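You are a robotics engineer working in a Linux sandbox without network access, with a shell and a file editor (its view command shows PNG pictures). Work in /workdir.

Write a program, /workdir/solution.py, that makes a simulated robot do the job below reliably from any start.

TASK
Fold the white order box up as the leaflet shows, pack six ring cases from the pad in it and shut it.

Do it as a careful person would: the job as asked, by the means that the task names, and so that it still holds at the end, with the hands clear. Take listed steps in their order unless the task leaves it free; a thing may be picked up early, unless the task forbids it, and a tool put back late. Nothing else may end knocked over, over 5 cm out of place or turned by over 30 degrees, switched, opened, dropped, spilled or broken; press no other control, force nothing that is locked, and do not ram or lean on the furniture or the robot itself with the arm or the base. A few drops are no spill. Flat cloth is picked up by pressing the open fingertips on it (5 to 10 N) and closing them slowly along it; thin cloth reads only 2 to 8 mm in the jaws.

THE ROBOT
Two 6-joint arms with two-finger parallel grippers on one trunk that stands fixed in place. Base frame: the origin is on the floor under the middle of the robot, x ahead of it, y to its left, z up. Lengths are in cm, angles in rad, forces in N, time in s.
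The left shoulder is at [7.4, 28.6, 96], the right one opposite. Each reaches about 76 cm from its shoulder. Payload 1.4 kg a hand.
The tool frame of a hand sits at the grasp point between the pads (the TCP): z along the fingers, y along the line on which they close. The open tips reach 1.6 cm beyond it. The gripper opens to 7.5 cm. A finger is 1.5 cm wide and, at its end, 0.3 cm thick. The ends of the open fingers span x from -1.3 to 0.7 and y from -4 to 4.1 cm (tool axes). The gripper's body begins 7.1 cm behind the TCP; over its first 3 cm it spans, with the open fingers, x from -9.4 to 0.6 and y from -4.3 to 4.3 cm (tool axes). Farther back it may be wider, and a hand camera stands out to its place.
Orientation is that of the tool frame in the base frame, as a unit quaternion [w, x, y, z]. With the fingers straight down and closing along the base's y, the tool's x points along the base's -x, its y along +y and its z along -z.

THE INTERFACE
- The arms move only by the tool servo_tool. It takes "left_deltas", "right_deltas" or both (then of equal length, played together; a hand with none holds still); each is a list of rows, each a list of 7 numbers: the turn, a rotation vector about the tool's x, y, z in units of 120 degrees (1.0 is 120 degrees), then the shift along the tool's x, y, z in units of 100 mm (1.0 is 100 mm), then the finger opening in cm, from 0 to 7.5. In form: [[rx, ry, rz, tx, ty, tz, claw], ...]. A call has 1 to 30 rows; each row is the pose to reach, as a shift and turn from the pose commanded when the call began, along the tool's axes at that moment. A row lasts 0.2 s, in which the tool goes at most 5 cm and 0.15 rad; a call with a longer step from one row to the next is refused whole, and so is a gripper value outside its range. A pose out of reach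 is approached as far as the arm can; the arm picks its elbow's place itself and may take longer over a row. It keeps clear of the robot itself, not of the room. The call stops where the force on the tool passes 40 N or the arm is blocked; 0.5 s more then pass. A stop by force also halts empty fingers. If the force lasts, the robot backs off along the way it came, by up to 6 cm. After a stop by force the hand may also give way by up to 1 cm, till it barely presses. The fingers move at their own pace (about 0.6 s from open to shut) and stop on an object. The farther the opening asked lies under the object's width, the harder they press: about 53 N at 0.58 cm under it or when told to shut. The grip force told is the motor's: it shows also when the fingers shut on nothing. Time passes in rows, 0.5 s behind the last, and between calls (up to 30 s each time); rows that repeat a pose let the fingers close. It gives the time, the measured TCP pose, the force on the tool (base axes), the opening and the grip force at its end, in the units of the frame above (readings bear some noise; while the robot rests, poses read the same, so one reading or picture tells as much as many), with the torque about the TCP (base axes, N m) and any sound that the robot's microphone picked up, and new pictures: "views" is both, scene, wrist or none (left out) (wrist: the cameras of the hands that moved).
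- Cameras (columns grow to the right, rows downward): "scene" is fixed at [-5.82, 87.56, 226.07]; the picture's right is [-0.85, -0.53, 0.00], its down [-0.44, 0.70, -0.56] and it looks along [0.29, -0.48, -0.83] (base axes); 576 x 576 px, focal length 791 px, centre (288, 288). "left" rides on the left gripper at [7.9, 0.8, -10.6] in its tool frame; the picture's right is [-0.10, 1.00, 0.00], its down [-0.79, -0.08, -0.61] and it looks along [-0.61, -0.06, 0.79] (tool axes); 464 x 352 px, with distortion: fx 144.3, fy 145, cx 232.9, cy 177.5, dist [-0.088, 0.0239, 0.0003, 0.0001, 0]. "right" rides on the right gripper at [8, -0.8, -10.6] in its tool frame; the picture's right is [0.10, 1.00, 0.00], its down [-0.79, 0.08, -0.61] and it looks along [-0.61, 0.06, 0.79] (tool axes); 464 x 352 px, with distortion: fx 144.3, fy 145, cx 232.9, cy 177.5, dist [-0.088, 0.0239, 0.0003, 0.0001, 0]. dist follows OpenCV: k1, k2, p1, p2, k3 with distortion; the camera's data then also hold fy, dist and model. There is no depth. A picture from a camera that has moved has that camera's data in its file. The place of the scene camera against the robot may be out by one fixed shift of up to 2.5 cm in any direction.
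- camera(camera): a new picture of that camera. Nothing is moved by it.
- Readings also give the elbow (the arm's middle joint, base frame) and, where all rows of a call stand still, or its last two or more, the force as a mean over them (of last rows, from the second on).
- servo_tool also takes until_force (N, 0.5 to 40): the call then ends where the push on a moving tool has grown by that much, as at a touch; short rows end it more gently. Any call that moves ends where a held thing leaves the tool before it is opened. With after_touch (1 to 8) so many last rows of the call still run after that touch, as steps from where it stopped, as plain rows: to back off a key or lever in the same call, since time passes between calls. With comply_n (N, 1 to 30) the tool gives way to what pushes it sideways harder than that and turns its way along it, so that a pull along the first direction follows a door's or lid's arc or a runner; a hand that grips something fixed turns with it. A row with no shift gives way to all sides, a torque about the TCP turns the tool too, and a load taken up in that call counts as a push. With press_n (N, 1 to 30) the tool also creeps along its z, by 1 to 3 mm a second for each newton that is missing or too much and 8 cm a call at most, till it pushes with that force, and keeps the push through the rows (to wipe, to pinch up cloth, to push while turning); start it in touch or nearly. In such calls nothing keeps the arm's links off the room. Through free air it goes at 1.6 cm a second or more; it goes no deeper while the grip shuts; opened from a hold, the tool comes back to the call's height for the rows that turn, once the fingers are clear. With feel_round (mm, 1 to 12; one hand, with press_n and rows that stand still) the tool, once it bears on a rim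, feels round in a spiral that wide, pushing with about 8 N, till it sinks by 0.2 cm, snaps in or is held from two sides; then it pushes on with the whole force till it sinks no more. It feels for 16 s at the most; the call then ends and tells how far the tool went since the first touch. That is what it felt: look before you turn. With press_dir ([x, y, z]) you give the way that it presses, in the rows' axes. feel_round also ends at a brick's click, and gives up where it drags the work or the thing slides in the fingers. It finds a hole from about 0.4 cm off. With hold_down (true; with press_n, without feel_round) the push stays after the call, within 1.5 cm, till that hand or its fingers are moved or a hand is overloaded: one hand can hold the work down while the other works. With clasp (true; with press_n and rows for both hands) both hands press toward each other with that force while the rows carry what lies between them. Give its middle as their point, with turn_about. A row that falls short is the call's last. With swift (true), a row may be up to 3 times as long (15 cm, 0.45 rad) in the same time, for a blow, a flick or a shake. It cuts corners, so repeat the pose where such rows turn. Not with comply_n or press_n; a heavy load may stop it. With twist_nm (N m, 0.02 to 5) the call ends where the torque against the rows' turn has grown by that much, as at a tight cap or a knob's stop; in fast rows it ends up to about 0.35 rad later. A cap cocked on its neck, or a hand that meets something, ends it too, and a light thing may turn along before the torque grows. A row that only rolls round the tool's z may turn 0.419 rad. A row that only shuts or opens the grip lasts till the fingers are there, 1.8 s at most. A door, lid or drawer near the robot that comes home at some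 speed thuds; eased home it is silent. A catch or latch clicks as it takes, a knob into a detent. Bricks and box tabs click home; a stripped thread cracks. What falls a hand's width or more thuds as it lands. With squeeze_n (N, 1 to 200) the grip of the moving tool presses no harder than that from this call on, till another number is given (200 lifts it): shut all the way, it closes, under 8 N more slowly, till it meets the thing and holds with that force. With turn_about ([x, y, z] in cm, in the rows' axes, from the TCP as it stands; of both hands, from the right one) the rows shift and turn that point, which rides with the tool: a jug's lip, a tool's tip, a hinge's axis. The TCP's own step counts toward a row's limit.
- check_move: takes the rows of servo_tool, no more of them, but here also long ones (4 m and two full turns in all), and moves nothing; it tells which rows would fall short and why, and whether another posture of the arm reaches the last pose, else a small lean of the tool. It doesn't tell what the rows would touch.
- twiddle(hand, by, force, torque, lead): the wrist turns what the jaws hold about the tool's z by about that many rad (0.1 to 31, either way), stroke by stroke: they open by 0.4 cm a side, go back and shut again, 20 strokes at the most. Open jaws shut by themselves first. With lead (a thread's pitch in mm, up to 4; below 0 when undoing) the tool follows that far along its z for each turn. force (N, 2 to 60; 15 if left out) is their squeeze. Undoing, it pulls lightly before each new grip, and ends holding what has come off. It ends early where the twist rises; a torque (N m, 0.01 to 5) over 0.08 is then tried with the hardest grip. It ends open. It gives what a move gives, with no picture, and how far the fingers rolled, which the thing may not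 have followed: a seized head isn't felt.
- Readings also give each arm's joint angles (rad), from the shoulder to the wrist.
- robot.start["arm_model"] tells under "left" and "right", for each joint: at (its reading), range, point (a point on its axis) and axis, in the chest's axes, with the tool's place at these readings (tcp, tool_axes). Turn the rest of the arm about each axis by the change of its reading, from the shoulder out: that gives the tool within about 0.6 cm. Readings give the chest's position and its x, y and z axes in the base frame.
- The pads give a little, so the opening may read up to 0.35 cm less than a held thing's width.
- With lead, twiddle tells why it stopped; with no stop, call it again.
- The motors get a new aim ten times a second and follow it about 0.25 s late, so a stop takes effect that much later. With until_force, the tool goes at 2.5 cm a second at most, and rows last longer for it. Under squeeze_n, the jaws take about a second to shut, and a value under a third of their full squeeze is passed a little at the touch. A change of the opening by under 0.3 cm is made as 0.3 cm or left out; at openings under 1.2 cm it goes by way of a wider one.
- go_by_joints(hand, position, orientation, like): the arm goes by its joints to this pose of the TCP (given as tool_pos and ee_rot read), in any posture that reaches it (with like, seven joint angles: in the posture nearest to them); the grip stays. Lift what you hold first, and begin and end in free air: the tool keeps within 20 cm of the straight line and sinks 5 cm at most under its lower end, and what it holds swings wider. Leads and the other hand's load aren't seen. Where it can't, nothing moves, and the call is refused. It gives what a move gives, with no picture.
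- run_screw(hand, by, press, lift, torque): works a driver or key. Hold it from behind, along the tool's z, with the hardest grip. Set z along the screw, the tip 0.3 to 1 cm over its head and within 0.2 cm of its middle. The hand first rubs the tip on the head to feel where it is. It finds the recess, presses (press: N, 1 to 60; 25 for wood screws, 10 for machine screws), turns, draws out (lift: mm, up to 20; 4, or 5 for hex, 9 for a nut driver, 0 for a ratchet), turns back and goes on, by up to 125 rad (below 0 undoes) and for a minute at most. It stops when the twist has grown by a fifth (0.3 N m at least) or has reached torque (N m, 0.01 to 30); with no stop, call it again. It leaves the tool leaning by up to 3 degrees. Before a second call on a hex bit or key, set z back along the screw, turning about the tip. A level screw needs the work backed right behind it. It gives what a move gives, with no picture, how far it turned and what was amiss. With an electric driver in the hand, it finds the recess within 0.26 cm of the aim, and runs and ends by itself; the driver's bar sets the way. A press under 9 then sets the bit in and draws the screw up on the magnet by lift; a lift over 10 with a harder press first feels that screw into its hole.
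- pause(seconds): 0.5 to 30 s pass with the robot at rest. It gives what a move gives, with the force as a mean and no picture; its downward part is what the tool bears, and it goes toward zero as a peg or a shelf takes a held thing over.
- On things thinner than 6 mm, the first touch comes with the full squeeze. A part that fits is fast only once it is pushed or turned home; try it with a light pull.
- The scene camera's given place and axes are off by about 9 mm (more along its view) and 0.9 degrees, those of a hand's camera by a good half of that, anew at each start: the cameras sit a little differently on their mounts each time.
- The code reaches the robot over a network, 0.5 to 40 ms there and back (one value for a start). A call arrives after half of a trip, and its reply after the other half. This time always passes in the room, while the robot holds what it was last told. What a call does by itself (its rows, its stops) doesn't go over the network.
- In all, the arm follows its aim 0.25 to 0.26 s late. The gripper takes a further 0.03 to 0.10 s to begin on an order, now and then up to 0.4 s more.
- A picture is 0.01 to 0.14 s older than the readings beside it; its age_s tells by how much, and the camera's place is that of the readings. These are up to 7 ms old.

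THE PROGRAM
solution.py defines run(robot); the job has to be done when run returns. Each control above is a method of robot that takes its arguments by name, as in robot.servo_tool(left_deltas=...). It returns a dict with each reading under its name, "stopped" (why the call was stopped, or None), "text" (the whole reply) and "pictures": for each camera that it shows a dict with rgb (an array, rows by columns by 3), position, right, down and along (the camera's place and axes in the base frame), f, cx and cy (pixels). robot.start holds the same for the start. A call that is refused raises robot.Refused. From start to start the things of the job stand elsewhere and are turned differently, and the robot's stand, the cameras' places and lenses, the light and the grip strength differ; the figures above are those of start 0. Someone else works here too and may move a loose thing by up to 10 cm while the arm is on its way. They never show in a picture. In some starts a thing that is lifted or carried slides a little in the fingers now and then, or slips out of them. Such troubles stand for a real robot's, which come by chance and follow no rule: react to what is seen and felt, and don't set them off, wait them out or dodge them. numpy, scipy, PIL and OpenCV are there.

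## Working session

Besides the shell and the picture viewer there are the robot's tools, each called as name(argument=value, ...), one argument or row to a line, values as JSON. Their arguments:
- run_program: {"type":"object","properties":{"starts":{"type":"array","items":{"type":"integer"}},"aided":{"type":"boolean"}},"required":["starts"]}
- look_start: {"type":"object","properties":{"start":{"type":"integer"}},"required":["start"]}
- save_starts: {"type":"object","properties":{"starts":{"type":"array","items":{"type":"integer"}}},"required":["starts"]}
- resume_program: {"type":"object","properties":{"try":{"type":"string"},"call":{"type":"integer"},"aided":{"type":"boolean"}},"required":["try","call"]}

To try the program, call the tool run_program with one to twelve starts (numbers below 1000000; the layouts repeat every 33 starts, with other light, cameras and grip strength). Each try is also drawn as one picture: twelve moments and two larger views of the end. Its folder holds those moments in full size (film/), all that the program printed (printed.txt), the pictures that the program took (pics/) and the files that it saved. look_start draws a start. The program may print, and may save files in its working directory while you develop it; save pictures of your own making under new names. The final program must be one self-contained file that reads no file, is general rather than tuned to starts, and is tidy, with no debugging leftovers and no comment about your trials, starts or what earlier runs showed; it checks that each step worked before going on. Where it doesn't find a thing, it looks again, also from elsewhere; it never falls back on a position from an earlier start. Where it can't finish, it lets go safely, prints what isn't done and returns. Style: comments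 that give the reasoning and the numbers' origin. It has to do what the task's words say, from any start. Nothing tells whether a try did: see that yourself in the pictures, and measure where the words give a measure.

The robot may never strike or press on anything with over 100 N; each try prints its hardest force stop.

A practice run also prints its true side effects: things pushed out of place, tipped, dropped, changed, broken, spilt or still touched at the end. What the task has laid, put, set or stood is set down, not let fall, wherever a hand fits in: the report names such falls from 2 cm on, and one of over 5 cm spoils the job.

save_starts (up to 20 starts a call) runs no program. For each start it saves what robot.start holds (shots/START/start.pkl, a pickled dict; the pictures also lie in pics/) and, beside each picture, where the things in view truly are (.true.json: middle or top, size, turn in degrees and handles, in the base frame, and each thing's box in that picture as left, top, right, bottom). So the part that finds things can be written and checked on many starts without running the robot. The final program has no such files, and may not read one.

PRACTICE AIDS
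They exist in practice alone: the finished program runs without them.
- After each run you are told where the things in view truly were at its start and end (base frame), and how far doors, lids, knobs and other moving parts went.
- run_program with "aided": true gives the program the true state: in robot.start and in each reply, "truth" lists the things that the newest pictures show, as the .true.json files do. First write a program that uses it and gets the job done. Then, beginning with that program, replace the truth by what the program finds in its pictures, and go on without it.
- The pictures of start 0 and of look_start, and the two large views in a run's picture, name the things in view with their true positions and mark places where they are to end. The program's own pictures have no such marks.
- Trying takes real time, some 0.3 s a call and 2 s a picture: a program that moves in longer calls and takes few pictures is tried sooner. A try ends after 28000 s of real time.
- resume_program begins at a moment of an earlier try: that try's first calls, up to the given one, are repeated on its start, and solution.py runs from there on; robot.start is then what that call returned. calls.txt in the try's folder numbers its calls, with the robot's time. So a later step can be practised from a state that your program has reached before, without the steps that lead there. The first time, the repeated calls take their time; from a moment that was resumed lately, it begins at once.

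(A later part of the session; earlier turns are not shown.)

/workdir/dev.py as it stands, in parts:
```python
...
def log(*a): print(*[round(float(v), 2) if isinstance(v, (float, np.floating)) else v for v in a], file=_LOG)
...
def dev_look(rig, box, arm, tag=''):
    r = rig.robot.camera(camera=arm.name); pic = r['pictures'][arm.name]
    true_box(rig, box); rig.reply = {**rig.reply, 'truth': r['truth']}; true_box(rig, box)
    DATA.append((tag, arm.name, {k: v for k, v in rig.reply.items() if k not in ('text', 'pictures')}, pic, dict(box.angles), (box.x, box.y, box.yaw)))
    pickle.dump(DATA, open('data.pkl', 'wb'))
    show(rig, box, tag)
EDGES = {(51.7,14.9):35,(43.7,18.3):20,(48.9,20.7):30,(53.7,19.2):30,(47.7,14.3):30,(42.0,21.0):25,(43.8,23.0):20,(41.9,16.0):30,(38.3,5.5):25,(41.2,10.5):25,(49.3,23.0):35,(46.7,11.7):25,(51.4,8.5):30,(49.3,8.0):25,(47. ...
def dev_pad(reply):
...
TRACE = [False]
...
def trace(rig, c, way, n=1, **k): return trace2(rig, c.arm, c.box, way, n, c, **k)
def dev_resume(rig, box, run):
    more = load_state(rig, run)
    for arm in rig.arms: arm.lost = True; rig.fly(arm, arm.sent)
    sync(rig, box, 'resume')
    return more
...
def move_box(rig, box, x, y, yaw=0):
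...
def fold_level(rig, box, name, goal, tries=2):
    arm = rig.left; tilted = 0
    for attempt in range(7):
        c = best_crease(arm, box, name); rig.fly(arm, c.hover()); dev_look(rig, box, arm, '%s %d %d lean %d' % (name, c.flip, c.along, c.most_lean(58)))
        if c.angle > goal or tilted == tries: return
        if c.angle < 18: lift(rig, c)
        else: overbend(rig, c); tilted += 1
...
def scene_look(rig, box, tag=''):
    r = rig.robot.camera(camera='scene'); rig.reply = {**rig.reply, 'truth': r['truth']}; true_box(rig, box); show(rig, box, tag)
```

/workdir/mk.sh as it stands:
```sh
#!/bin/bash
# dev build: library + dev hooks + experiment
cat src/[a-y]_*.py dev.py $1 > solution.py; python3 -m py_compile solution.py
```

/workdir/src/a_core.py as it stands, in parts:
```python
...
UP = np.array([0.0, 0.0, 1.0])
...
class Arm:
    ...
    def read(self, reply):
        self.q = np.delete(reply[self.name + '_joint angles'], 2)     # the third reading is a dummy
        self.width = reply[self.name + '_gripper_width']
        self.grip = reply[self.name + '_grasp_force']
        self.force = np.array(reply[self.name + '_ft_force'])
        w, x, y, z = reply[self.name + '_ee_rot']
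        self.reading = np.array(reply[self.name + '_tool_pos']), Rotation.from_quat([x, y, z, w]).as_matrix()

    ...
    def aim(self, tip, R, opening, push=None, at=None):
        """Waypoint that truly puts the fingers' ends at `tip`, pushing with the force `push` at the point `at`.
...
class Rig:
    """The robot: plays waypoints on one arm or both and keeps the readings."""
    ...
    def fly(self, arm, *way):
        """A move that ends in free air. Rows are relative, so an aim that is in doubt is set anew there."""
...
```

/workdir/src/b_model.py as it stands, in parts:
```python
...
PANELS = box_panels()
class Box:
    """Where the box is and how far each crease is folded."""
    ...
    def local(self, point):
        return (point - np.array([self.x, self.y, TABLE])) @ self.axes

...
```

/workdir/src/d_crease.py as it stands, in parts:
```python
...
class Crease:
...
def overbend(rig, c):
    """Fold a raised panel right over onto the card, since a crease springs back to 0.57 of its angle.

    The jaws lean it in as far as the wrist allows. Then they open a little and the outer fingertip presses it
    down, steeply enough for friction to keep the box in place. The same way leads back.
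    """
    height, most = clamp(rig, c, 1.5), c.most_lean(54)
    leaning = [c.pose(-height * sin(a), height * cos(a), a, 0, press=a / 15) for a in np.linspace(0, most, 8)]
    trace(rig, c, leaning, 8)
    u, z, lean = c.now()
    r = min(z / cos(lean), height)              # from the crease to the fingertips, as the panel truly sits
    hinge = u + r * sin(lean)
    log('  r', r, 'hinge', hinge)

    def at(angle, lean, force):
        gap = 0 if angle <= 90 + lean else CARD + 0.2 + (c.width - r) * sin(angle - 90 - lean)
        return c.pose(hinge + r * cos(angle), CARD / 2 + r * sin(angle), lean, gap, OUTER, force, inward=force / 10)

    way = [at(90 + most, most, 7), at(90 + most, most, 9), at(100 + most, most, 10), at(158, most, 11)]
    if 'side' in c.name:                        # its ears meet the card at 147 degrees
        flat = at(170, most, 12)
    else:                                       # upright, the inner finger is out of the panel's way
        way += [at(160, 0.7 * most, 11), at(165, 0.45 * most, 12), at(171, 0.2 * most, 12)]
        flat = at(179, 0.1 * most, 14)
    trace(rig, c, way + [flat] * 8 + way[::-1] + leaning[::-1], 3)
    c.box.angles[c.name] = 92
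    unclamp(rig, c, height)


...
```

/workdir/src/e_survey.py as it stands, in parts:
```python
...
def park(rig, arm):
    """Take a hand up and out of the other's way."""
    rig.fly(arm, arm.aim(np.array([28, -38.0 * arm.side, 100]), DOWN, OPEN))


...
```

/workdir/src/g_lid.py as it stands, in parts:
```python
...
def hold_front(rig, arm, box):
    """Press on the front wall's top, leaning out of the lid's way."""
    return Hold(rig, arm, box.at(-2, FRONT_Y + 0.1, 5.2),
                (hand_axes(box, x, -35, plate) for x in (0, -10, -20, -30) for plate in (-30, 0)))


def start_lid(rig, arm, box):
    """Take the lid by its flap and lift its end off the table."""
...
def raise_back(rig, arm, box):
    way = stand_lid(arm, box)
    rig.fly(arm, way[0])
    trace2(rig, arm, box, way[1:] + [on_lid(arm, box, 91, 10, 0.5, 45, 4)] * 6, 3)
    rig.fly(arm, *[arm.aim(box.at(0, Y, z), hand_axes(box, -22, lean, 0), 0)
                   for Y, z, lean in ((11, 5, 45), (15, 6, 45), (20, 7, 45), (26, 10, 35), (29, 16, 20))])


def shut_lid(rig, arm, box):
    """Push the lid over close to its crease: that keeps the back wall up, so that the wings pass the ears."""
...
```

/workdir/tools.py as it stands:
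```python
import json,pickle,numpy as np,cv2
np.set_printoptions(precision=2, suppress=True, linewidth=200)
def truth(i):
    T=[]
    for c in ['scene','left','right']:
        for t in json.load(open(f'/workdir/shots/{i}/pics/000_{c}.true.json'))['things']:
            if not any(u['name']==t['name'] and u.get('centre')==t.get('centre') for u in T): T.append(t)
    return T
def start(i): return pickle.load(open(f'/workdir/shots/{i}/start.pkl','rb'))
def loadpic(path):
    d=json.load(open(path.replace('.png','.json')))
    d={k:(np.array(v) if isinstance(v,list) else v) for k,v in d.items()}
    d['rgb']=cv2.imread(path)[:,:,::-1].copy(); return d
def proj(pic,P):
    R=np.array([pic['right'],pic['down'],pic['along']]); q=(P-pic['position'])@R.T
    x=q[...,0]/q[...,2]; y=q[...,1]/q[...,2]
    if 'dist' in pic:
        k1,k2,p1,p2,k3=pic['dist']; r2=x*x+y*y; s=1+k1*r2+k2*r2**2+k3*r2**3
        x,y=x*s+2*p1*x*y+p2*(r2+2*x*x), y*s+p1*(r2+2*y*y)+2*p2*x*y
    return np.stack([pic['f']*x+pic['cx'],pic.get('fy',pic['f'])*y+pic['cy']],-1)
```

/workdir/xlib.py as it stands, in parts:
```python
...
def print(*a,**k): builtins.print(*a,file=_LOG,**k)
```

run_program(
  starts=[11,13,19],
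  aided=true,
)

```text
start 11: the program crashed; ended at 371 s after 184 calls; force stops 3, the hardest at 40 N; side effects: order box on the floor; picture: runs/071_start11/film.png
truly, at the start (base frame, cm): white order box middle [46.7, 11.7, 75.1], turned 11.0 degrees; ring case middle [47.0, -24.7, 76.9], turned -17.0 degrees; white order box inside top [46.6, 11.8, 75.3], turned 11.0 degrees; ring case middle [44.4, -32.8, 76.9], turned -22.0 degrees; ring case middle [49.6, -16.6, 76.9], turned -14.0 degrees; ring case middle [42.0, -14.2, 76.9], turned -21.0 degrees; ring case middle [36.8, -30.4, 76.9], turned -15.0 degrees; ring case middle [39.4, -22.3, 76.9], turned -13.0 degrees; white order box left front ear middle [36.4, -1.3, 75.1], turned to -0.0 degrees (shut 90.0, open 0.0); white order box left side middle [34.3, 9.2, 75.1], turned to 0.0 degrees (shut 90.0, open 0.0); white order box left back ear middle [32.2, 19.6, 75.1], turned to 0.0 degrees (shut 90.0, open 0.0); white order box front wall middle [48.7, 1.3, 75.1], turned to -0.0 degrees (shut 90.0, open 0.0); white order box wall top middle [49.3, -1.5, 75.1], turned to 0.0 degrees (shut 90.0, open 0.0); white order box inner wall middle [49.8, -4.2, 75.1], turned to 0.0 degrees (shut 90.0, open 0.0); pad middle [43.2, -23.5, 75.3], turned -18.0 degrees; white order box back wall middle [44.6, 22.1, 75.1], turned to -0.0 degrees (shut 90.0, open 0.0)
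truly, at the end (base frame, cm): white order box middle [37.3, 23.4, 0.2], turned -107.0 degrees; ring case middle [47.0, -24.7, 76.9], turned -17.0 degrees; white order box inside top [37.5, 23.4, 0.3], turned -107.0 degrees; ring case middle [44.4, -32.8, 76.9], turned -22.0 degrees; ring case middle [49.6, -16.6, 76.9], turned -14.0 degrees; ring case middle [42.0, -14.2, 76.9], turned -21.0 degrees; ring case middle [36.8, -30.4, 76.9], turned -15.0 degrees; ring case middle [39.4, -22.3, 76.9], turned -13.0 degrees; pink mould half middle [42.5, -45.0, 75.8], turned -84.0 degrees; pad middle [43.2, -23.5, 75.3], turned -18.0 degrees; yellow mould half middle [55.5, -45.0, 75.8], turned -95.0 degrees; perforated flask middle [55.5, 62.0, 82.5], turned -90.0 degrees; mould clamp middle [50.5, -60.0, 78.8], turned -90.0 degrees; locating pin middle [38.0, -73.5, 76.6], turned -90.0 degrees
truly, parts that move: white order box left front ear turns from 90 (shut) to 0 (open) degrees: -0 at the start, -8 to 161.2 on the way, 87.7 at the end; white order box left side turns from 90 (shut) to 0 (open) degrees: 0 at the start, 0 to 141.3 on the way, 79.9 at the end; white order box left back ear turns from 90 (shut) to 0 (open) degrees: 0 at the start, -8.2 to 160.1 on the way, 87.2 at the end; white order box front wall turns from 90 (shut) to 0 (open) degrees: -0 at the start, -1.1 to 90.6 on the way, 51.8 at the end; white order box wall top turns from 90 (shut) to 0 (open) degrees: 0 at the start, -0.7 to 27.2 on the way, 12.3 at the end; white order box inner wall turns from 90 (shut) to 0 (open) degrees: 0 at the start, 0 to 127.6 on the way, 74.6 at the end; white order box back wall turns from 90 (shut) to 0 (open) degrees: -0 at the start, -0.7 to 0.6 on the way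, 0 at the end; white order box left lid wing turns from 90 (shut) to 0 (open) degrees: 0 at the start, 0 to 0.2 on the way, 0.2 at the end
Traceback (most recent call last):
  File "solution.py", line 1050, in run
    fold_level(rig, box, name, 92); TRACE[0] = False
    ~~~~~~~~~~^^^^^^^^^^^^^^^^^^^^
  File "solution.py", line 1012, in fold_level
    if c.angle < 18: lift(rig, c)
                     ~~~~^^^^^^^^
  File "solution.py", line 551, in lift
    if rig.move(c.arm, *[astride(z, wide) for z in (2.5, 1.5, 1.5, 0.7, 0.1)],
       ~~~~~~~~^^^^^^^^^^^^^^^^^^^^^^^^^^^^^^^^^^^^^^^^^^^^^^^^^^^^^^^^^^^^^^^
  File "solution.py", line 204, in move
    raise OutOfReach(f'the {arm.name} hand cannot reach')
<run_path>.OutOfReach: the left hand cannot reach

start 13: the program crashed; ended at 112 s after 66 calls; force stops 0; side effects: none; picture: runs/071_start13/film.png
truly, at the start (base frame, cm): white order box middle [49.3, 8.0, 75.1], turned 1.0 degrees; ring case middle [46.1, -35.4, 76.9], turned 171.0 degrees; white order box inside top [49.3, 8.2, 75.3], turned 1.0 degrees; ring case middle [55.8, -28.9, 76.9], turned 172.0 degrees; ring case middle [49.9, -18.8, 76.9], turned 163.0 degrees; ring case middle [48.0, -27.1, 76.9], turned 168.0 degrees; ring case middle [57.7, -20.6, 76.9], turned 170.0 degrees; ring case middle [53.9, -37.2, 76.9], turned 164.0 degrees; white order box left side middle [36.7, 7.8, 75.1], turned to 0.0 degrees (shut 90.0, open 0.0); white order box left front ear middle [36.9, -3.0, 75.1], turned to -0.0 degrees (shut 90.0, open 0.0); white order box left back ear middle [36.5, 18.4, 75.1], turned to 0.0 degrees (shut 90.0, open 0.0); white order box front wall middle [49.5, -2.6, 75.1], turned to -0.0 degrees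 (shut 90.0, open 0.0); white order box wall top middle [49.6, -5.4, 75.1], turned to 0.0 degrees (shut 90.0, open 0.0); white order box inner wall middle [49.6, -8.1, 75.1], turned to 0.0 degrees (shut 90.0, open 0.0); pad middle [51.9, -28.0, 75.3], turned 167.0 degrees; white order box back wall middle [49.1, 18.6, 75.1], turned to -0.0 degrees (shut 90.0, open 0.0)
truly, at the end (base frame, cm): white order box middle [53.3, 7.6, 75.1], turned -1.0 degrees; ring case middle [46.1, -35.4, 76.9], turned 171.0 degrees; white order box inside top [53.3, 7.8, 75.3], turned -1.0 degrees; ring case middle [55.8, -28.9, 76.9], turned 172.0 degrees; ring case middle [48.0, -27.1, 76.9], turned 168.0 degrees; ring case middle [57.7, -20.6, 76.9], turned 170.0 degrees; ring case middle [53.9, -37.2, 76.9], turned 164.0 degrees; white order box left side middle [40.7, 7.9, 75.8], turned to 15.1 degrees (shut 90.0, open 0.0); white order box left back ear middle [41.0, 18.5, 75.8], turned to 0.2 degrees (shut 90.0, open 0.0); white order box back wall middle [53.5, 18.3, 75.2], turned to 0.0 degrees (shut 90.0, open 0.0); white order box left front ear middle [40.5, -2.8, 75.8], turned to 0.1 degrees (shut 90.0, open 0.0); white order box left lid wing middle [42.2, 28.9, 75.2], turned to 0.3 degrees (shut 90.0, open 0.0); white order box front wall middle [53.0, -3.0, 75.2], turned to 0.4 degrees (shut 90.0, open 0.0); white order box lid middle [53.8, 28.3, 75.2], turned to -0.1 degrees (shut 90.0, open 0.0); white order box wall top middle [52.9, -5.8, 75.2], turned to -0.1 degrees (shut 90.0, open 0.0); white order box inner wall middle [52.9, -8.5, 75.2], turned to -0.1 degrees (shut 90.0, open 0.0)
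truly, parts that move: white order box left side turns from 90 (shut) to 0 (open) degrees: 0 at the start, 0 to 15.7 on the way, 15.1 at the end; white order box left front ear turns from 90 (shut) to 0 (open) degrees: -0 at the start, -0 to 0.2 on the way, 0.1 at the end; white order box left back ear turns from 90 (shut) to 0 (open) degrees: 0 at the start, 0 to 0.3 on the way, 0.2 at the end; white order box front wall turns from 90 (shut) to 0 (open) degrees: -0 at the start, -0 to 0.9 on the way, 0.4 at the end; white order box wall top turns from 90 (shut) to 0 (open) degrees: 0 at the start, -0.1 to 0 on the way, -0.1 at the end; white order box inner wall turns from 90 (shut) to 0 (open) degrees: 0 at the start, -0.1 to 0 on the way, -0.1 at the end; white order box back wall turns from 90 (shut) to 0 (open) degrees: -0 at the start, -0 to 0.5 on the way, 0 at the end; white order box left lid wing turns from 90 (shut) to 0 (open) degrees: 0 at the start, 0 to 0.3 on the way, 0.3 at the end
Traceback (most recent call last):
  File "solution.py", line 1029, in run
    fold_level(rig, box, 'right side', 80)
    ~~~~~~~~~~^^^^^^^^^^^^^^^^^^^^^^^^^^^^
  File "solution.py", line 1010, in fold_level
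    c = best_crease(arm, box, name); rig.fly(arm, c.hover()); dev_look(rig, box, arm, '%s %d %d lean %d' % (name, c.flip, c.along, c.most_lean(58)))
                                     ~~~~~~~^^^^^^^^^^^^^^^^
  File "solution.py", line 233, in fly
    self.move(arm, *way)
    ~~~~~~~~~^^^^^^^^^^^
  File "solution.py", line 204, in move
    raise OutOfReach(f'the {arm.name} hand cannot reach')
<run_path>.OutOfReach: the left hand cannot reach

start 19: the program crashed; ended at 269 s after 128 calls; force stops 1, the hardest at 40 N; side effects: order box front is still touched; order box roll is still touched; order box inner is still touched; order box left front ear is still touched; picture: runs/071_start19/film.png
truly, at the start (base frame, cm): white order box middle [38.9, 27.6, 75.1], turned -16.0 degrees; ring case middle [42.6, -25.0, 76.9], turned 162.0 degrees; white order box inside top [38.9, 27.7, 75.3], turned -16.0 degrees; ring case middle [39.4, -6.5, 76.9], turned 161.0 degrees; ring case middle [44.9, -16.8, 76.9], turned 170.0 degrees; ring case middle [34.9, -22.9, 76.9], turned 169.0 degrees; ring case middle [37.2, -14.7, 76.9], turned 166.0 degrees; ring case middle [47.1, -8.6, 76.9], turned 168.0 degrees; white order box inner wall middle [34.3, 12.1, 75.1], turned to 0.0 degrees (shut 90.0, open 0.0); white order box wall top middle [35.1, 14.7, 75.1], turned to -0.0 degrees (shut 90.0, open 0.0); white order box front wall middle [35.9, 17.4, 75.1], turned to -0.0 degrees (shut 90.0, open 0.0); pad middle [41.0, -15.7, 75.3], turned 165.0 degrees; white order box left front ear middle [23.8, 20.8, 75.1], turned to -0.0 degrees (shut 90.0, open 0.0); pink mould half middle [32.5, -40.0, 75.8], turned -84.0 degrees; white order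 box right front ear middle [47.9, 13.7, 75.1], turned to -0.0 degrees (shut 90.0, open 0.0); yellow mould half middle [45.5, -40.0, 75.8], turned -95.0 degrees
truly, at the end (base frame, cm): white order box middle [42.6, 21.7, 75.3], turned -2.0 degrees; ring case middle [42.6, -25.0, 76.9], turned 162.0 degrees; white order box inside top [42.6, 21.8, 75.4], turned -2.0 degrees; ring case middle [39.4, -6.5, 76.9], turned 161.0 degrees; ring case middle [44.9, -16.8, 76.9], turned 170.0 degrees; ring case middle [37.2, -14.7, 76.9], turned 166.0 degrees; ring case middle [47.1, -8.6, 76.9], turned 168.0 degrees; white order box left front ear middle [33.7, 13.9, 78.7], turned to 85.6 degrees (shut 90.0, open 0.0); white order box right front ear middle [50.2, 13.4, 78.2], turned to 87.4 degrees (shut 90.0, open 0.0); white order box front wall middle [42.3, 13.1, 77.6], turned to 82.1 degrees (shut 90.0, open 0.0); white order box wall top middle [42.3, 12.7, 80.4], turned to 2.0 degrees (shut 90.0, open 0.0); white order box inner wall middle [42.3, 13.3, 83.0], turned to 21.3 degrees (shut 90.0, open 0.0); white order box right side middle [53.3, 21.3, 77.6], turned to 77.1 degrees (shut 90.0, open 0.0); white order box left side middle [31.4, 22.0, 77.5], turned to 63.4 degrees (shut 90.0, open 0.0); white order box right back ear middle [50.9, 29.4, 78.3], turned to 84.7 degrees (shut 90.0, open 0.0); white order box left back ear middle [34.1, 29.8, 78.8], turned to 89.0 degrees (shut 90.0, open 0.0)
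truly, parts that move: white order box inner wall turns from 90 (shut) to 0 (open) degrees: 0 at the start, -0.1 to 33.1 on the way, 21.3 at the end; white order box wall top turns from 90 (shut) to 0 (open) degrees: -0 at the start, -0.5 to 6.9 on the way, 2 at the end; white order box front wall turns from 90 (shut) to 0 (open) degrees: -0 at the start, -1 to 88.9 on the way, 82.1 at the end; white order box left front ear turns from 90 (shut) to 0 (open) degrees: -0 at the start, -2.2 to 163.9 on the way, 85.6 at the end; white order box right front ear turns from 90 (shut) to 0 (open) degrees: -0 at the start, -3.7 to 150.7 on the way, 87.4 at the end; white order box left side turns from 90 (shut) to 0 (open) degrees: 0 at the start, 0 to 133.1 on the way, 63.4 at the end; white order box left back ear turns from 90 (shut) to 0 (open) degrees: 0 at the start, -2.4 to 162.3 on the way, 89 at the end; white order box back wall turns from 90 (shut) to 0 (open) degrees: -0 at the start, -0.7 to 0.3 on the way, 0 at the end
Traceback (most recent call last):
  File "solution.py", line 1046, in run
    log('clicked', press_tabs(rig, L, c)); let_go_front(rig, c); dev_look(rig, box, R, 'front')
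                   ~~~~~~~~~~^^^^^^^^^^^
  File "solution.py", line 848, in press_tabs
    rig.fly(arm, *down[-3::-2], down[0], arm.aim(box.at(7, 3, 12), hand_axes(box, 10, 10, 60), 0))
    ~~~~~~~^^^^^^^^^^^^^^^^^^^^^^^^^^^^^^^^^^^^^^^^^^^^^^^^^^^^^^^^^^^^^^^^^^^^^^^^^^^^^^^^^^^^^^^
  File "solution.py", line 233, in fly
    self.move(arm, *way)
    ~~~~~~~~~^^^^^^^^^^^
  File "solution.py", line 204, in move
    raise OutOfReach(f'the {arm.name} hand cannot reach')
<run_path>.OutOfReach: the left hand cannot reach
```

```bash
cd /workdir; for s in 11 13 19; do echo == $s; sed 's/?.*//' runs/071_start$s/log.txt | cut -c1-220 | tail -48; done
```

```text
== 11
left side t 234.3 box 40.1 14.4 1.0 iw=15 ls=67 lfe=89 lbe=88 rs=84 rfe=86 rbe=82 
   STOP left hand out of reach, approached as far as the arm can: row 13 (row 13: joint 6 at its end (1 is at the shoulder); short by 0.4 cm and 0.0 rad)
   resync left [-0.    0.01 -0.01  0.   -0.   -0.01] [-0.01  0.01 -0.01  0.   -0.   -0.01] 243.0
left side t 243.0 box 40.1 14.1 1.0 iw=15 ls=81 lfe=89 lbe=88 rs=84 rfe=86 rbe=82 
front 0 0
   resync right [-0.02 -0.01  0.02  0.01  0.01 -0.02] [-0.01 -0.01  0.   -0.    0.01 -0.  ] 251.7
raised t 260.2 box 40.1 14.1 1.0 fw=46 iw=19 ls=81 lfe=89 lbe=88 rs=83 rfe=86 rbe=82 
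front -7 20
pinch (np.float64(-2.047887175036595), np.float64(4.648630661901578), np.float64(-1.654437351835314)) 2.2 54.6
   STOP stopped in row 9 (left hand): the force on the tool passed its limit at 40 N (the readings are from after the stop); the commanded pose is now the measured one
   resync left [ 0.    0.02 -0.02 -0.01  0.   -0.  ] [-0.    0.01 -0.   -0.01  0.   -0.  ] 278.1
clicked False
   resync right [ 0.    0.01 -0.01  0.    0.    0.01] [ 0.    0.01 -0.    0.    0.    0.01] 280.8
front t 280.8 box 40.3 14.8 -1.0 fw=52 wt=12 iw=75 ls=81 lfe=88 lbe=88 rs=84 rfe=86 rbe=82 
right lid wing 1 0 lean 58 t 288.4 box 40.3 14.8 -1.0 fw=52 wt=12 iw=75 ls=81 lfe=88 lbe=88 rs=84 rfe=86 rbe=82 
  lift g 6.8 -0.57 -4.25
right lid wing 1 0 lean 58 t 298.2 box 40.2 14.9 0.0 fw=52 wt=12 iw=75 ls=81 lfe=88 lbe=88 rs=83 rfe=86 rbe=82 
  lift g 9.2 -0.41 -4.12
right lid wing 1 0 lean 58 t 307.9 box 40.1 14.8 0.0 fw=52 wt=12 iw=75 ls=81 lfe=88 lbe=88 rs=83 rfe=86 rbe=82 
   STOP stopped in row 13 (left hand): the force on the tool passed its limit at 40 N (the readings are from after the stop); the commanded pose is now the measured one
   resync left [-0.01  0.02  0.01  0.01 -0.    0.  ] [-0.    0.01 -0.01  0.01 -0.   -0.  ] 312.8
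right lid wing 1 0 lean 58 t 313.6 box 39.9 14.7 1.0 fw=52 wt=12 iw=75 ls=81 lfe=88 lbe=88 rs=83 rfe=86 rbe=82 
  lift g 10.0 -0.41 -3.97
right lid wing 1 0 lean 58 t 323.4 box 40.0 14.8 1.0 fw=52 wt=12 iw=75 ls=81 lfe=88 lbe=88 rs=83 rfe=86 rbe=82 rlw=19 
     [-2.1  1.8 54.6] w 0.29 g 9.3 F [-0. -0.  5.] rlw=144 mv [0.2 0. ] -1.0 
  r 2.76 hinge 0.12
     [-3.1  0.3 52.8] w 0.76 g 0.1 F [ 0. -1. 10.] rlw=162 mv [0.1 0. ] 0.0 
     [-3.2  0.3 26. ] w 1.62 g 0.0 F [ 2.  1. 10.] rlw=151 mv [0.1 0. ] 0.0 
     [-3.2  0.6  8. ] w 1.94 g 5.0 F [-1.  0. 17.] rlw=143 mv [0.1 0. ] 0.0 
     [-3.2  0.6  8. ] w 1.98 g 5.7 F [-1.  0. 17.] rlw=143 mv [0.1 0. ] 0.0 
     [-3.2  0.6  8. ] w 1.98 g 5.7 F [-1. -1. 16.] rlw=143 mv [0.1 0. ] 0.0 
   STOP stopped in row 5 (left hand): the held thing left the tool; the commanded pose is now the measured one
   STOP stopped in row 3 (left hand): the arm was blocked (hand on something outside); the commanded pose is now the measured one
     [-2.4  1.2 40.1] w 1.15 g 1.1 F [2. 0. 0.] rlw=115 mv [-0.9 -0.4] 2.0 
   resync left [-0.01  0.02  0.    0.02 -0.01 -0.  ] [-0.    0.01 -0.    0.01 -0.   -0.  ] 345.8
right lid wing 1 0 lean 58 t 346.6 box 38.8 14.8 2.0 fw=52 wt=12 iw=75 ls=81 lfe=88 lbe=88 rs=83 rfe=86 rbe=82 rlw=84 
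     [-1.9  1.8 54.6] w 0.18 g 54.8 F [ 2. -1.  5.] rlw=145 mv [0.5 0. ] 0.0 
  r 2.64 hinge 0.21
     [-3.1  0.3 52.9] w 0.79 g 0.0 F [-0. -0. 12.] rlw=161 mv [0.5 0. ] 0.0 
   STOP stopped in row 5 (left hand): the arm was blocked (hand on something outside); the commanded pose is now the measured one
     [-1.8  1.  29. ] w 1.73 g 0.2 F [0. 0. 0.] rlw=112 mv [ 0.3 -0.1] 1.0 
   resync left [-0.01  0.03 -0.    0.03 -0.01  0.  ] [-0.    0.01  0.   -0.   -0.    0.  ] 361.6
right lid wing 1 0 lean 58 t 362.4 box 37.7 14.9 2.0 fw=52 wt=12 iw=75 ls=81 lfe=88 lbe=87 rs=83 rfe=86 rbe=82 rlw=87 
left lid wing -1 0 lean 54 t 364.3 box 37.7 14.9 2.0 fw=52 wt=12 iw=75 ls=80 lfe=88 lbe=87 rs=83 rfe=86 rbe=82 rlw=87 
  lift g 0.1 1.45 -0.81
   STOP left hand out of reach, approached as far as the arm can: row 2 (row 2: the arm would meet the robot's body; short by 0.5 cm and 0.017 rad)
   resync left [-0.    0.01  0.01 -0.02 -0.    0.  ] [-0.    0.01  0.   -0.   -0.    0.  ] 370.5
left lid wing -1 0 lean 54 t 371.3 box 37.3 23.4 -107.0 fw=52 wt=12 iw=75 ls=80 lfe=88 lbe=87 rs=83 rfe=86 rbe=82 rlw=87 
== 13
state from /workdir/runs/041_start13/state.pkl
move by left side to 41.0 14.0 t 4.3 box 49.3 8.0 1.0  
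  lift g 17.6 -0.26 -2.41
moved t 12.5 box 49.6 8.0 1.0 ls=7 
move by left side to 41.0 14.0 t 13.3 box 49.6 8.0 1.0 ls=7 
  lift g 9.8 -0.19 -2.36
moved t 20.9 box 49.9 8.0 1.0 ls=10 
move by left side to 41.0 14.0 t 21.7 box 49.9 8.0 1.0 ls=10 
  lift g 15.2 -0.19 -2.47
moved t 29.3 box 50.2 8.0 1.0 ls=11 
move by left side to 41.0 14.0 t 30.1 box 50.2 8.0 1.0 ls=11 
  lift g 14.4 -0.21 -2.72
moved t 37.6 box 50.5 7.9 0.0 ls=12 
move by left side to 41.0 14.0 t 38.4 box 50.5 7.9 0.0 ls=12 
  lift g 16.3 -0.15 -2.48
moved t 45.9 box 50.9 7.9 0.0 ls=13 
move by left side to 41.0 14.0 t 46.7 box 50.9 7.9 0.0 ls=13 
  lift g 14.3 -0.14 -2.34
moved t 54.0 box 51.2 7.9 0.0 ls=13 
left side 1 -5 lean 22 t 54.8 box 51.2 7.9 0.0 ls=13 
  lift g 11.7 -0.15 -2.34
left side 1 -5 lean 22 t 62.8 box 51.6 7.8 0.0 ls=14 
  lift g 6.9 -0.06 -2.53
left side 1 -5 lean 22 t 71.5 box 51.9 7.8 0.0 ls=14 
  lift g 13.4 -0.2 -2.58
left side 1 -5 lean 22 t 79.6 box 52.2 7.8 -1.0 ls=14 
  lift g 14.3 -0.19 -2.48
left side 1 -5 lean 20 t 87.7 box 52.5 7.7 -1.0 ls=15 
  lift g 14.3 -0.17 -2.42
left side 1 -5 lean 20 t 95.8 box 52.8 7.7 -1.0 ls=15 
  lift g 26.2 -0.12 -2.51
left side 1 -5 lean 20 t 103.8 box 53.0 7.6 -1.0 ls=15 
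  lift g 12.6 -0.1 -2.75
== 19
   STOP left hand out of reach, approached as far as the arm can: row 2 (row 2: the arm would meet the robot's body; short by 0.9 cm and 0.035 rad)
   resync left [-0.02  0.09  0.02  0.04 -0.05 -0.02] [-0.    0.01  0.    0.   -0.   -0.  ] 11.4
moved t 11.4 box 39.2 27.5 -16.0  
move by left side to 41.0 21.2 t 12.4 box 39.2 27.5 -16.0  
  lift g 12.5 0.08 -2.18
   STOP left hand out of reach, approached as far as the arm can: row 2 (row 2: the arm would meet the robot's body; short by 0.6 cm and 0.017 rad)
   resync left [-0.03  0.08  0.03  0.04 -0.06 -0.03] [-0.    0.01  0.    0.   -0.   -0.  ] 18.4
moved t 18.4 box 39.4 27.3 -16.0  
move by left side to 41.0 21.2 t 19.4 box 39.4 27.3 -16.0  
   STOP stopped in row 12 (left hand): the force on the tool passed its limit at 40 N (the readings are from after the stop); the commanded pose is now the measured one
   resync left [-0.    0.01  0.02 -0.02 -0.01 -0.  ] [-0.    0.01  0.    0.   -0.   -0.  ] 24.1
moved t 24.1 box 40.7 27.2 -15.0  
move by left side to 41.0 21.2 t 29.5 box 40.7 27.2 -15.0  
  lift g 20.8 0.04 -2.32
moved t 38.6 box 41.0 27.1 -15.0 ls=18 
move by left side to 41.0 21.2 t 44.0 box 41.0 27.1 -15.0 ls=18 
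moved t 54.6 box 41.7 21.4 1.0 ls=47 
left side 1 0 lean 44 t 59.8 box 41.7 21.4 1.0 ls=47 
   STOP stopped in row 16 (left hand): the held thing left the tool; the commanded pose is now the measured one
  r 3.43 hinge -0.43
   resync left [-0.    0.   -0.    0.   -0.   -0.01] [-0.    0.   -0.    0.01 -0.   -0.01] 81.1
left side 1 0 lean 44 t 81.9 box 42.0 21.3 1.0 ls=77 lfe=-2 lbe=-2 
  r 3.32 hinge -0.12
left side 1 0 lean 44 t 98.1 box 42.4 21.3 1.0 ls=80 lfe=-2 lbe=-2 
right side -1 0 lean 58 t 100.2 box 42.4 21.3 1.0 ls=80 lfe=-2 lbe=-2 
  lift g 11.2 -0.67 -3.82
right side -1 0 lean 58 t 109.8 box 42.1 21.3 0.0 ls=79 lfe=-2 lbe=-2 rs=19 
  r 3.43 hinge 0.35
right side -1 0 lean 58 t 126.2 box 41.8 21.3 0.0 ls=79 lfe=-2 lbe=-2 rs=80 rfe=-4 rbe=-4 
inner wall -1 0 lean 58 t 129.2 box 41.8 21.3 0.0 ls=79 lfe=-2 lbe=-2 rs=80 rfe=-4 rbe=-4 
  lift g 10.4 -0.24 -2.95
inner wall -1 0 lean 58 t 138.6 box 41.9 21.7 0.0 iw=20 ls=79 lfe=-2 lbe=-2 rs=80 rfe=-4 rbe=-4 
   resync right [-0.   -0.03  0.04 -0.01  0.   -0.  ] [ 0.   -0.01  0.01 -0.    0.   -0.  ] 145.8
left back ear t 160.4 box 41.8 21.6 0.0 iw=20 ls=68 lfe=-2 lbe=89 rs=80 rfe=-4 rbe=-4 
right back ear t 171.6 box 41.8 21.6 0.0 iw=20 ls=68 lfe=-2 lbe=89 rs=68 rfe=-4 rbe=85 
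left front ear t 196.6 box 41.8 21.6 0.0 iw=20 ls=63 lfe=91 lbe=89 rs=68 rfe=-4 rbe=85 
right front ear t 207.9 box 41.8 21.6 0.0 iw=20 ls=63 lfe=91 lbe=89 rs=68 rfe=83 rbe=85 
right side t 216.0 box 41.8 21.6 0.0 iw=20 ls=63 lfe=91 lbe=89 rs=64 rfe=83 rbe=85 
right side t 224.1 box 41.7 21.6 0.0 iw=20 ls=63 lfe=90 lbe=89 rs=81 rfe=83 rbe=85 
left side t 225.9 box 41.7 21.6 0.0 iw=20 ls=63 lfe=90 lbe=89 rs=81 rfe=83 rbe=85 
left side t 233.6 box 41.9 21.4 0.0 iw=20 ls=80 lfe=90 lbe=89 rs=81 rfe=82 rbe=85 
front 0 0
raised t 250.4 box 41.9 21.4 0.0 fw=45 iw=21 ls=80 lfe=90 lbe=89 rs=79 rfe=82 rbe=85 
front -7 20
   STOP stopped in row 25 (right hand): the held thing left the tool; the commanded pose is now the measured one
pinch (np.float64(-0.46228494905022544), np.float64(2.12722151440839), np.float64(0.6053152489654973)) 0.98 1.5
   resync left [ 0.01  0.01  0.02 -0.03  0.01  0.  ] [ 0.    0.01  0.01 -0.01  0.    0.  ] 262.4
   STOP stopped in row 7 (right hand): the held thing left the tool; the commanded pose is now the measured one
```

View /workdir/runs/071_start11/film.png

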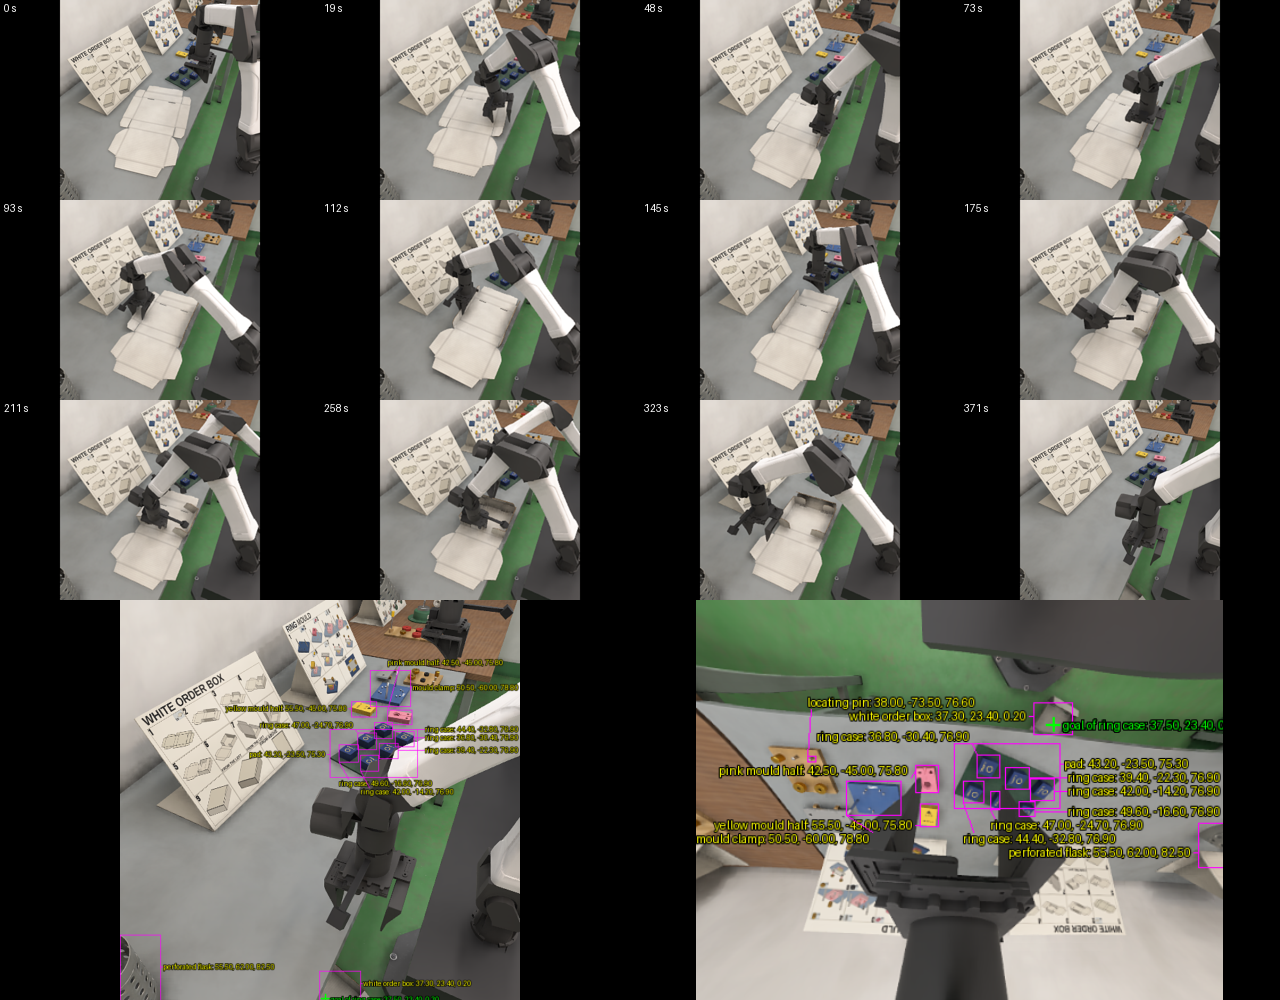

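```bash
cd /workdir && tail -8 runs/068_start11/calls.txt | cut -c1-200; sed 's/?.*//' runs/068_start11/log.txt | tail -8 | cut -c1-200; python3 - <<'E'
import tools
for i in range(33):
    T=tools.truth(i)
    b=[t for t in T if t['name']=='white order box']
    p=[t for t in T if t['name'] in('pink mould half',)]
    f=[t for t in T if t['name'] in('perforated flask',)]
    y=[t for t in T if t['name'] in('yellow mould half',)]
    print(i,b[0]['centre'][:2],b[0]['yaw'],p[0]['centre'][0]-12.5 if p else None,f[0]['centre'][0]-25.5 if f else None, y[0]['centre'][0]-25.5 if y else None)
E
```

```text
140 277.6 s servo_tool
141 278.5 s servo_tool
142 279.5 s servo_tool
143 281.2 s servo_tool
144 282.0 s go_by_joints
145 283.3 s servo_tool
146 284.5 s servo_tool
147 284.5 s camera
slid t 279.5 box 39.2 14.8 1.0 fw=90 wt=91 iw=89 ls=89 lfe=90 lbe=90 rs=89 rfe=90 rbe=82 
(np.float64(-0.8378317991613462), np.float64(0.8460999752942087), np.float64(-0.1267051929630148)) False
0.97 1.4 [-0.5  0.2  2.1] [-0.2  0.8  1.3]
   STOP left hand out of reach, approached as far as the arm can: row 6 (row 6: joint 4 at its end (1 is at the shoulder); short by 1.1 cm and 0.0 rad)
   resync left [-0.04 -0.06 -0.17  0.14 -0.15 -0.04] [-0.   -0.   -0.01  0.01 -0.01 -0.  ] 282.0
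     [-1.2  1.3  0.5] w 1.98 g 0.0 F [ 1.  0. -1.]  mv [0. 0.] 0.0 
     [-2.5  2.1 -0.2] w 2.95 g 0.1 F [ 0. -2.  0.]  mv [0. 0.] 0.0 
end t 284.5 box 39.2 14.8 1.0 fw=89 wt=90 iw=89 ls=89 lfe=90 lbe=90 rs=89 rfe=90 rbe=82 
0 [51.7, 14.9] 22.0 35.0 None None
1 [43.7, 18.3] -11.0 20.0 None None
2 [48.9, 20.7] 40.0 30.0 None None
3 [53.7, 19.2] 19.0 30.0 None None
4 [47.7, 14.3] 18.0 30.0 None None
5 [42.0, 21.0] 7.0 25.0 None 25.0
6 [43.8, 23.0] -12.0 20.0 None None
7 [41.9, 16.0] -8.0 None None None
8 [38.3, 5.5] -14.0 None None None
9 [41.2, 10.5] -13.0 25.0 None None
10 [49.3, 23.0] 36.0 None None None
11 [46.7, 11.7] 11.0 None None None
12 [51.4, 8.5] 10.0 30.0 None None
13 [49.3, 8.0] 1.0 None None None
14 [47.5, 34.2] -14.0 30.0 None None
15 [47.4, 26.8] 7.0 None None None
16 [43.8, 14.2] -15.0 30.0 None None
17 [51.0, 13.5] -172.0 30.0 None None
18 [46.9, 17.0] 26.0 30.0 None None
19 [38.9, 27.6] -16.0 20.0 None 20.0
20 [44.5, 17.7] -12.0 30.0 None None
21 [45.3, 12.1] 25.0 None None None
22 [36.9, 17.6] -1.0 20.0 None None
23 [42.6, 5.2] 20.0 None None None
24 [32.6, 19.7] 18.0 None None None
25 [41.2, 8.0] 13.0 25.0 None None
26 [45.1, 12.9] -13.0 None None None
27 [48.9, 23.2] -17.0 None None None
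28 [47.5, 6.0] 22.0 30.0 None None
29 [50.3, 25.1] 16.0 None None None
30 [46.6, 16.0] 19.0 30.0 None None
31 [40.8, 15.2] 35.0 25.0 None None
32 [39.9, 22.5] 18.0 25.0 None None
```

```bash
cd /workdir && python3 - <<'E'
s=open('src/d_crease.py').read()
a=s.index("    if 'side' in c.name:                        # its ears")
b=s.index("    trace(rig, c, way + [flat] * 8")
s=s[:a]+"    flat = at(170, most, 12)\n"+s[b:]
open('src/d_crease.py','w').write(s)
s=open('dev.py').read()
s=s.replace("(46.7,11.7):25","(46.7,11.7):30")
open('dev.py','w').write(s)
E
cat > exp29.py <<'E'

def run(robot):
    rig = Rig(robot); box = Box(39.2, 14.8, 1, {n: 90 for n in PANELS if 'ear' in n or 'side' in n or n in ('front wall', 'wall top', 'inner wall')}); L, R = rig.left, rig.right
    dev_resume(rig, box, '064_start11')
    tip, Rm = R.tip(); rig.fly(R, R.aim(tip + 9 * UP, Rm, 3)); park(rig, R)
    tip, Rm = L.tip(); log(box.local(tip))
    move_box(rig, box, 42, 14)
    for name in ('right lid wing', 'left lid wing', 'lid flap'):
        fold_level(rig, box, name, 90)
    TRACE[0] = True
    with hold_front(rig, R, box):
        start_lid(rig, L, box); dev_look(rig, box, L, 'started')
        raise_back(rig, L, box); dev_look(rig, box, L, 'back up'); scene_look(rig, box)
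        shut_lid(rig, L, box); dev_look(rig, box, R, 'shut'); scene_look(rig, box)
    park(rig, R)
    tip, Rm = L.tip(); rig.fly(L, L.aim(tip, Rm, 0), L.aim(tip + 12 * UP, Rm, 0)); dev_look(rig, box, L, 'end')
    park(rig, L)
E
./mk.sh exp29.py; V=1 POSE=42,14,0,85 python3 mock.py 11 2>&1 | tail -20
```

```text
Traceback (most recent call last):
  File "/workdir/mock.py", line 50, in <module>
    R=Robot(i); S.run(R); print(i,'calls',R.calls,'t',R.r['t'])
                ~~~~~^^^
  File "/workdir/solution.py", line 1019, in run
    tip, Rm = R.tip(); rig.fly(R, R.aim(tip + 9 * UP, Rm, 3)); park(rig, R)
                       ~~~~~~~^^^^^^^^^^^^^^^^^^^^^^^^^^^^^^^
  File "/workdir/solution.py", line 233, in fly
    self.move(arm, *way)
    ~~~~~~~~~^^^^^^^^^^^
  File "/workdir/solution.py", line 204, in move
    raise OutOfReach(f'the {arm.name} hand cannot reach')
sol.OutOfReach: the right hand cannot reach
```

```bash
cd /workdir && sed -i 's/R.aim(tip + 9 \* UP, Rm, 3)/R.aim(tip * [1, 1, 0] + 86 * UP, Rm, 3)/' exp29.py && ./mk.sh exp29.py; V=1 POSE=42,14,0,85 python3 mock.py 11 2>&1 | tail -20
```

```text
11 calls 122 t 254.2
```

resume_program(
  try="runs/068_start11",
  call=147,
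  aided=true,
)

```text
start 11: the program crashed; ended at 490 s after 94 calls; force stops 2, the hardest at 47 N; side effects: none; picture: runs/072_start11/film.png
truly, at the start (base frame, cm): white order box middle [46.7, 11.7, 75.1], turned 11.0 degrees; ring case middle [47.0, -24.7, 76.9], turned -17.0 degrees; white order box inside top [46.6, 11.8, 75.3], turned 11.0 degrees; ring case middle [44.4, -32.8, 76.9], turned -22.0 degrees; ring case middle [49.6, -16.6, 76.9], turned -14.0 degrees; ring case middle [42.0, -14.2, 76.9], turned -21.0 degrees; ring case middle [36.8, -30.4, 76.9], turned -15.0 degrees; ring case middle [39.4, -22.3, 76.9], turned -13.0 degrees; white order box left front ear middle [36.4, -1.3, 75.1], turned to -0.0 degrees (shut 90.0, open 0.0); white order box left side middle [34.3, 9.2, 75.1], turned to 0.0 degrees (shut 90.0, open 0.0); white order box left back ear middle [32.2, 19.6, 75.1], turned to 0.0 degrees (shut 90.0, open 0.0); white order box front wall middle [48.7, 1.3, 75.1], turned to -0.0 degrees (shut 90.0, open 0.0); white order box wall top middle [49.3, -1.5, 75.1], turned to 0.0 degrees (shut 90.0, open 0.0); white order box inner wall middle [49.8, -4.2, 75.1], turned to 0.0 degrees (shut 90.0, open 0.0); pad middle [43.2, -23.5, 75.3], turned -18.0 degrees; white order box back wall middle [44.6, 22.1, 75.1], turned to -0.0 degrees (shut 90.0, open 0.0)
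truly, at the end (base frame, cm): white order box middle [35.6, 13.3, 75.2], turned -11.0 degrees; ring case middle [47.0, -24.7, 76.9], turned -17.0 degrees; white order box inside top [35.7, 13.5, 75.4], turned -11.0 degrees; ring case middle [44.4, -32.8, 76.9], turned -22.0 degrees; ring case middle [49.6, -16.6, 76.9], turned -14.0 degrees; ring case middle [42.0, -14.2, 76.9], turned -21.0 degrees; ring case middle [36.8, -30.4, 76.9], turned -15.0 degrees; ring case middle [39.4, -22.3, 76.9], turned -13.0 degrees; white order box wall top middle [34.1, 5.6, 80.1], turned to 89.8 degrees (shut 90.0, open 0.0); white order box lid flap middle [41.1, 40.4, 80.6], turned to 87.9 degrees (shut 90.0, open 0.0); white order box front wall middle [34.0, 5.3, 77.6], turned to 89.4 degrees (shut 90.0, open 0.0); white order box inner wall middle [34.1, 6.0, 77.7], turned to 89.4 degrees (shut 90.0, open 0.0); white order box left front ear middle [26.9, 7.1, 77.6], turned to 89.6 degrees (shut 90.0, open 0.0); white order box left side middle [25.6, 15.3, 77.7], turned to 89.2 degrees (shut 90.0, open 0.0); white order box lid middle [39.7, 33.5, 76.9], turned to 14.3 degrees (shut 90.0, open 0.0); white order box left lid wing middle [30.3, 35.3, 78.8], turned to 93.7 degrees (shut 90.0, open 0.0)
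truly, parts that move: white order box left front ear turns from 90 (shut) to 0 (open) degrees: -0 at the start, -0 to 93.6 on the way, 89.6 at the end; white order box left side turns from 90 (shut) to 0 (open) degrees: 0 at the start, 0 to 89.4 on the way, 89.2 at the end; white order box left back ear turns from 90 (shut) to 0 (open) degrees: 0 at the start, 0 to 89.7 on the way, 45.3 at the end; white order box front wall turns from 90 (shut) to 0 (open) degrees: -0 at the start, -0 to 90.8 on the way, 89.4 at the end; white order box wall top turns from 90 (shut) to 0 (open) degrees: 0 at the start, 0 to 91.4 on the way, 89.8 at the end; white order box inner wall turns from 90 (shut) to 0 (open) degrees: 0 at the start, 0 to 124.8 on the way, 89.4 at the end; white order box back wall turns from 90 (shut) to 0 (open) degrees: -0 at the start, -1 to 0.1 on the way, -0 at the end; white order box right back ear turns from 90 (shut) to 0 (open) degrees: 82.1 at the start, 81.2 to 82.1 on the way, 81.2 at the end
Traceback (most recent call last):
  File "solution.py", line 1027, in run
    raise_back(rig, L, box); dev_look(rig, box, L, 'back up'); scene_look(rig, box)
    ~~~~~~~~~~^^^^^^^^^^^^^
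  File "solution.py", line 897, in raise_back
    rig.fly(arm, way[0])
    ~~~~~~~^^^^^^^^^^^^^
  File "solution.py", line 233, in fly
    self.move(arm, *way)
    ~~~~~~~~~^^^^^^^^^^^
  File "solution.py", line 204, in move
    raise OutOfReach(f'the {arm.name} hand cannot reach')
<run_path>.OutOfReach: the left hand cannot reach
```

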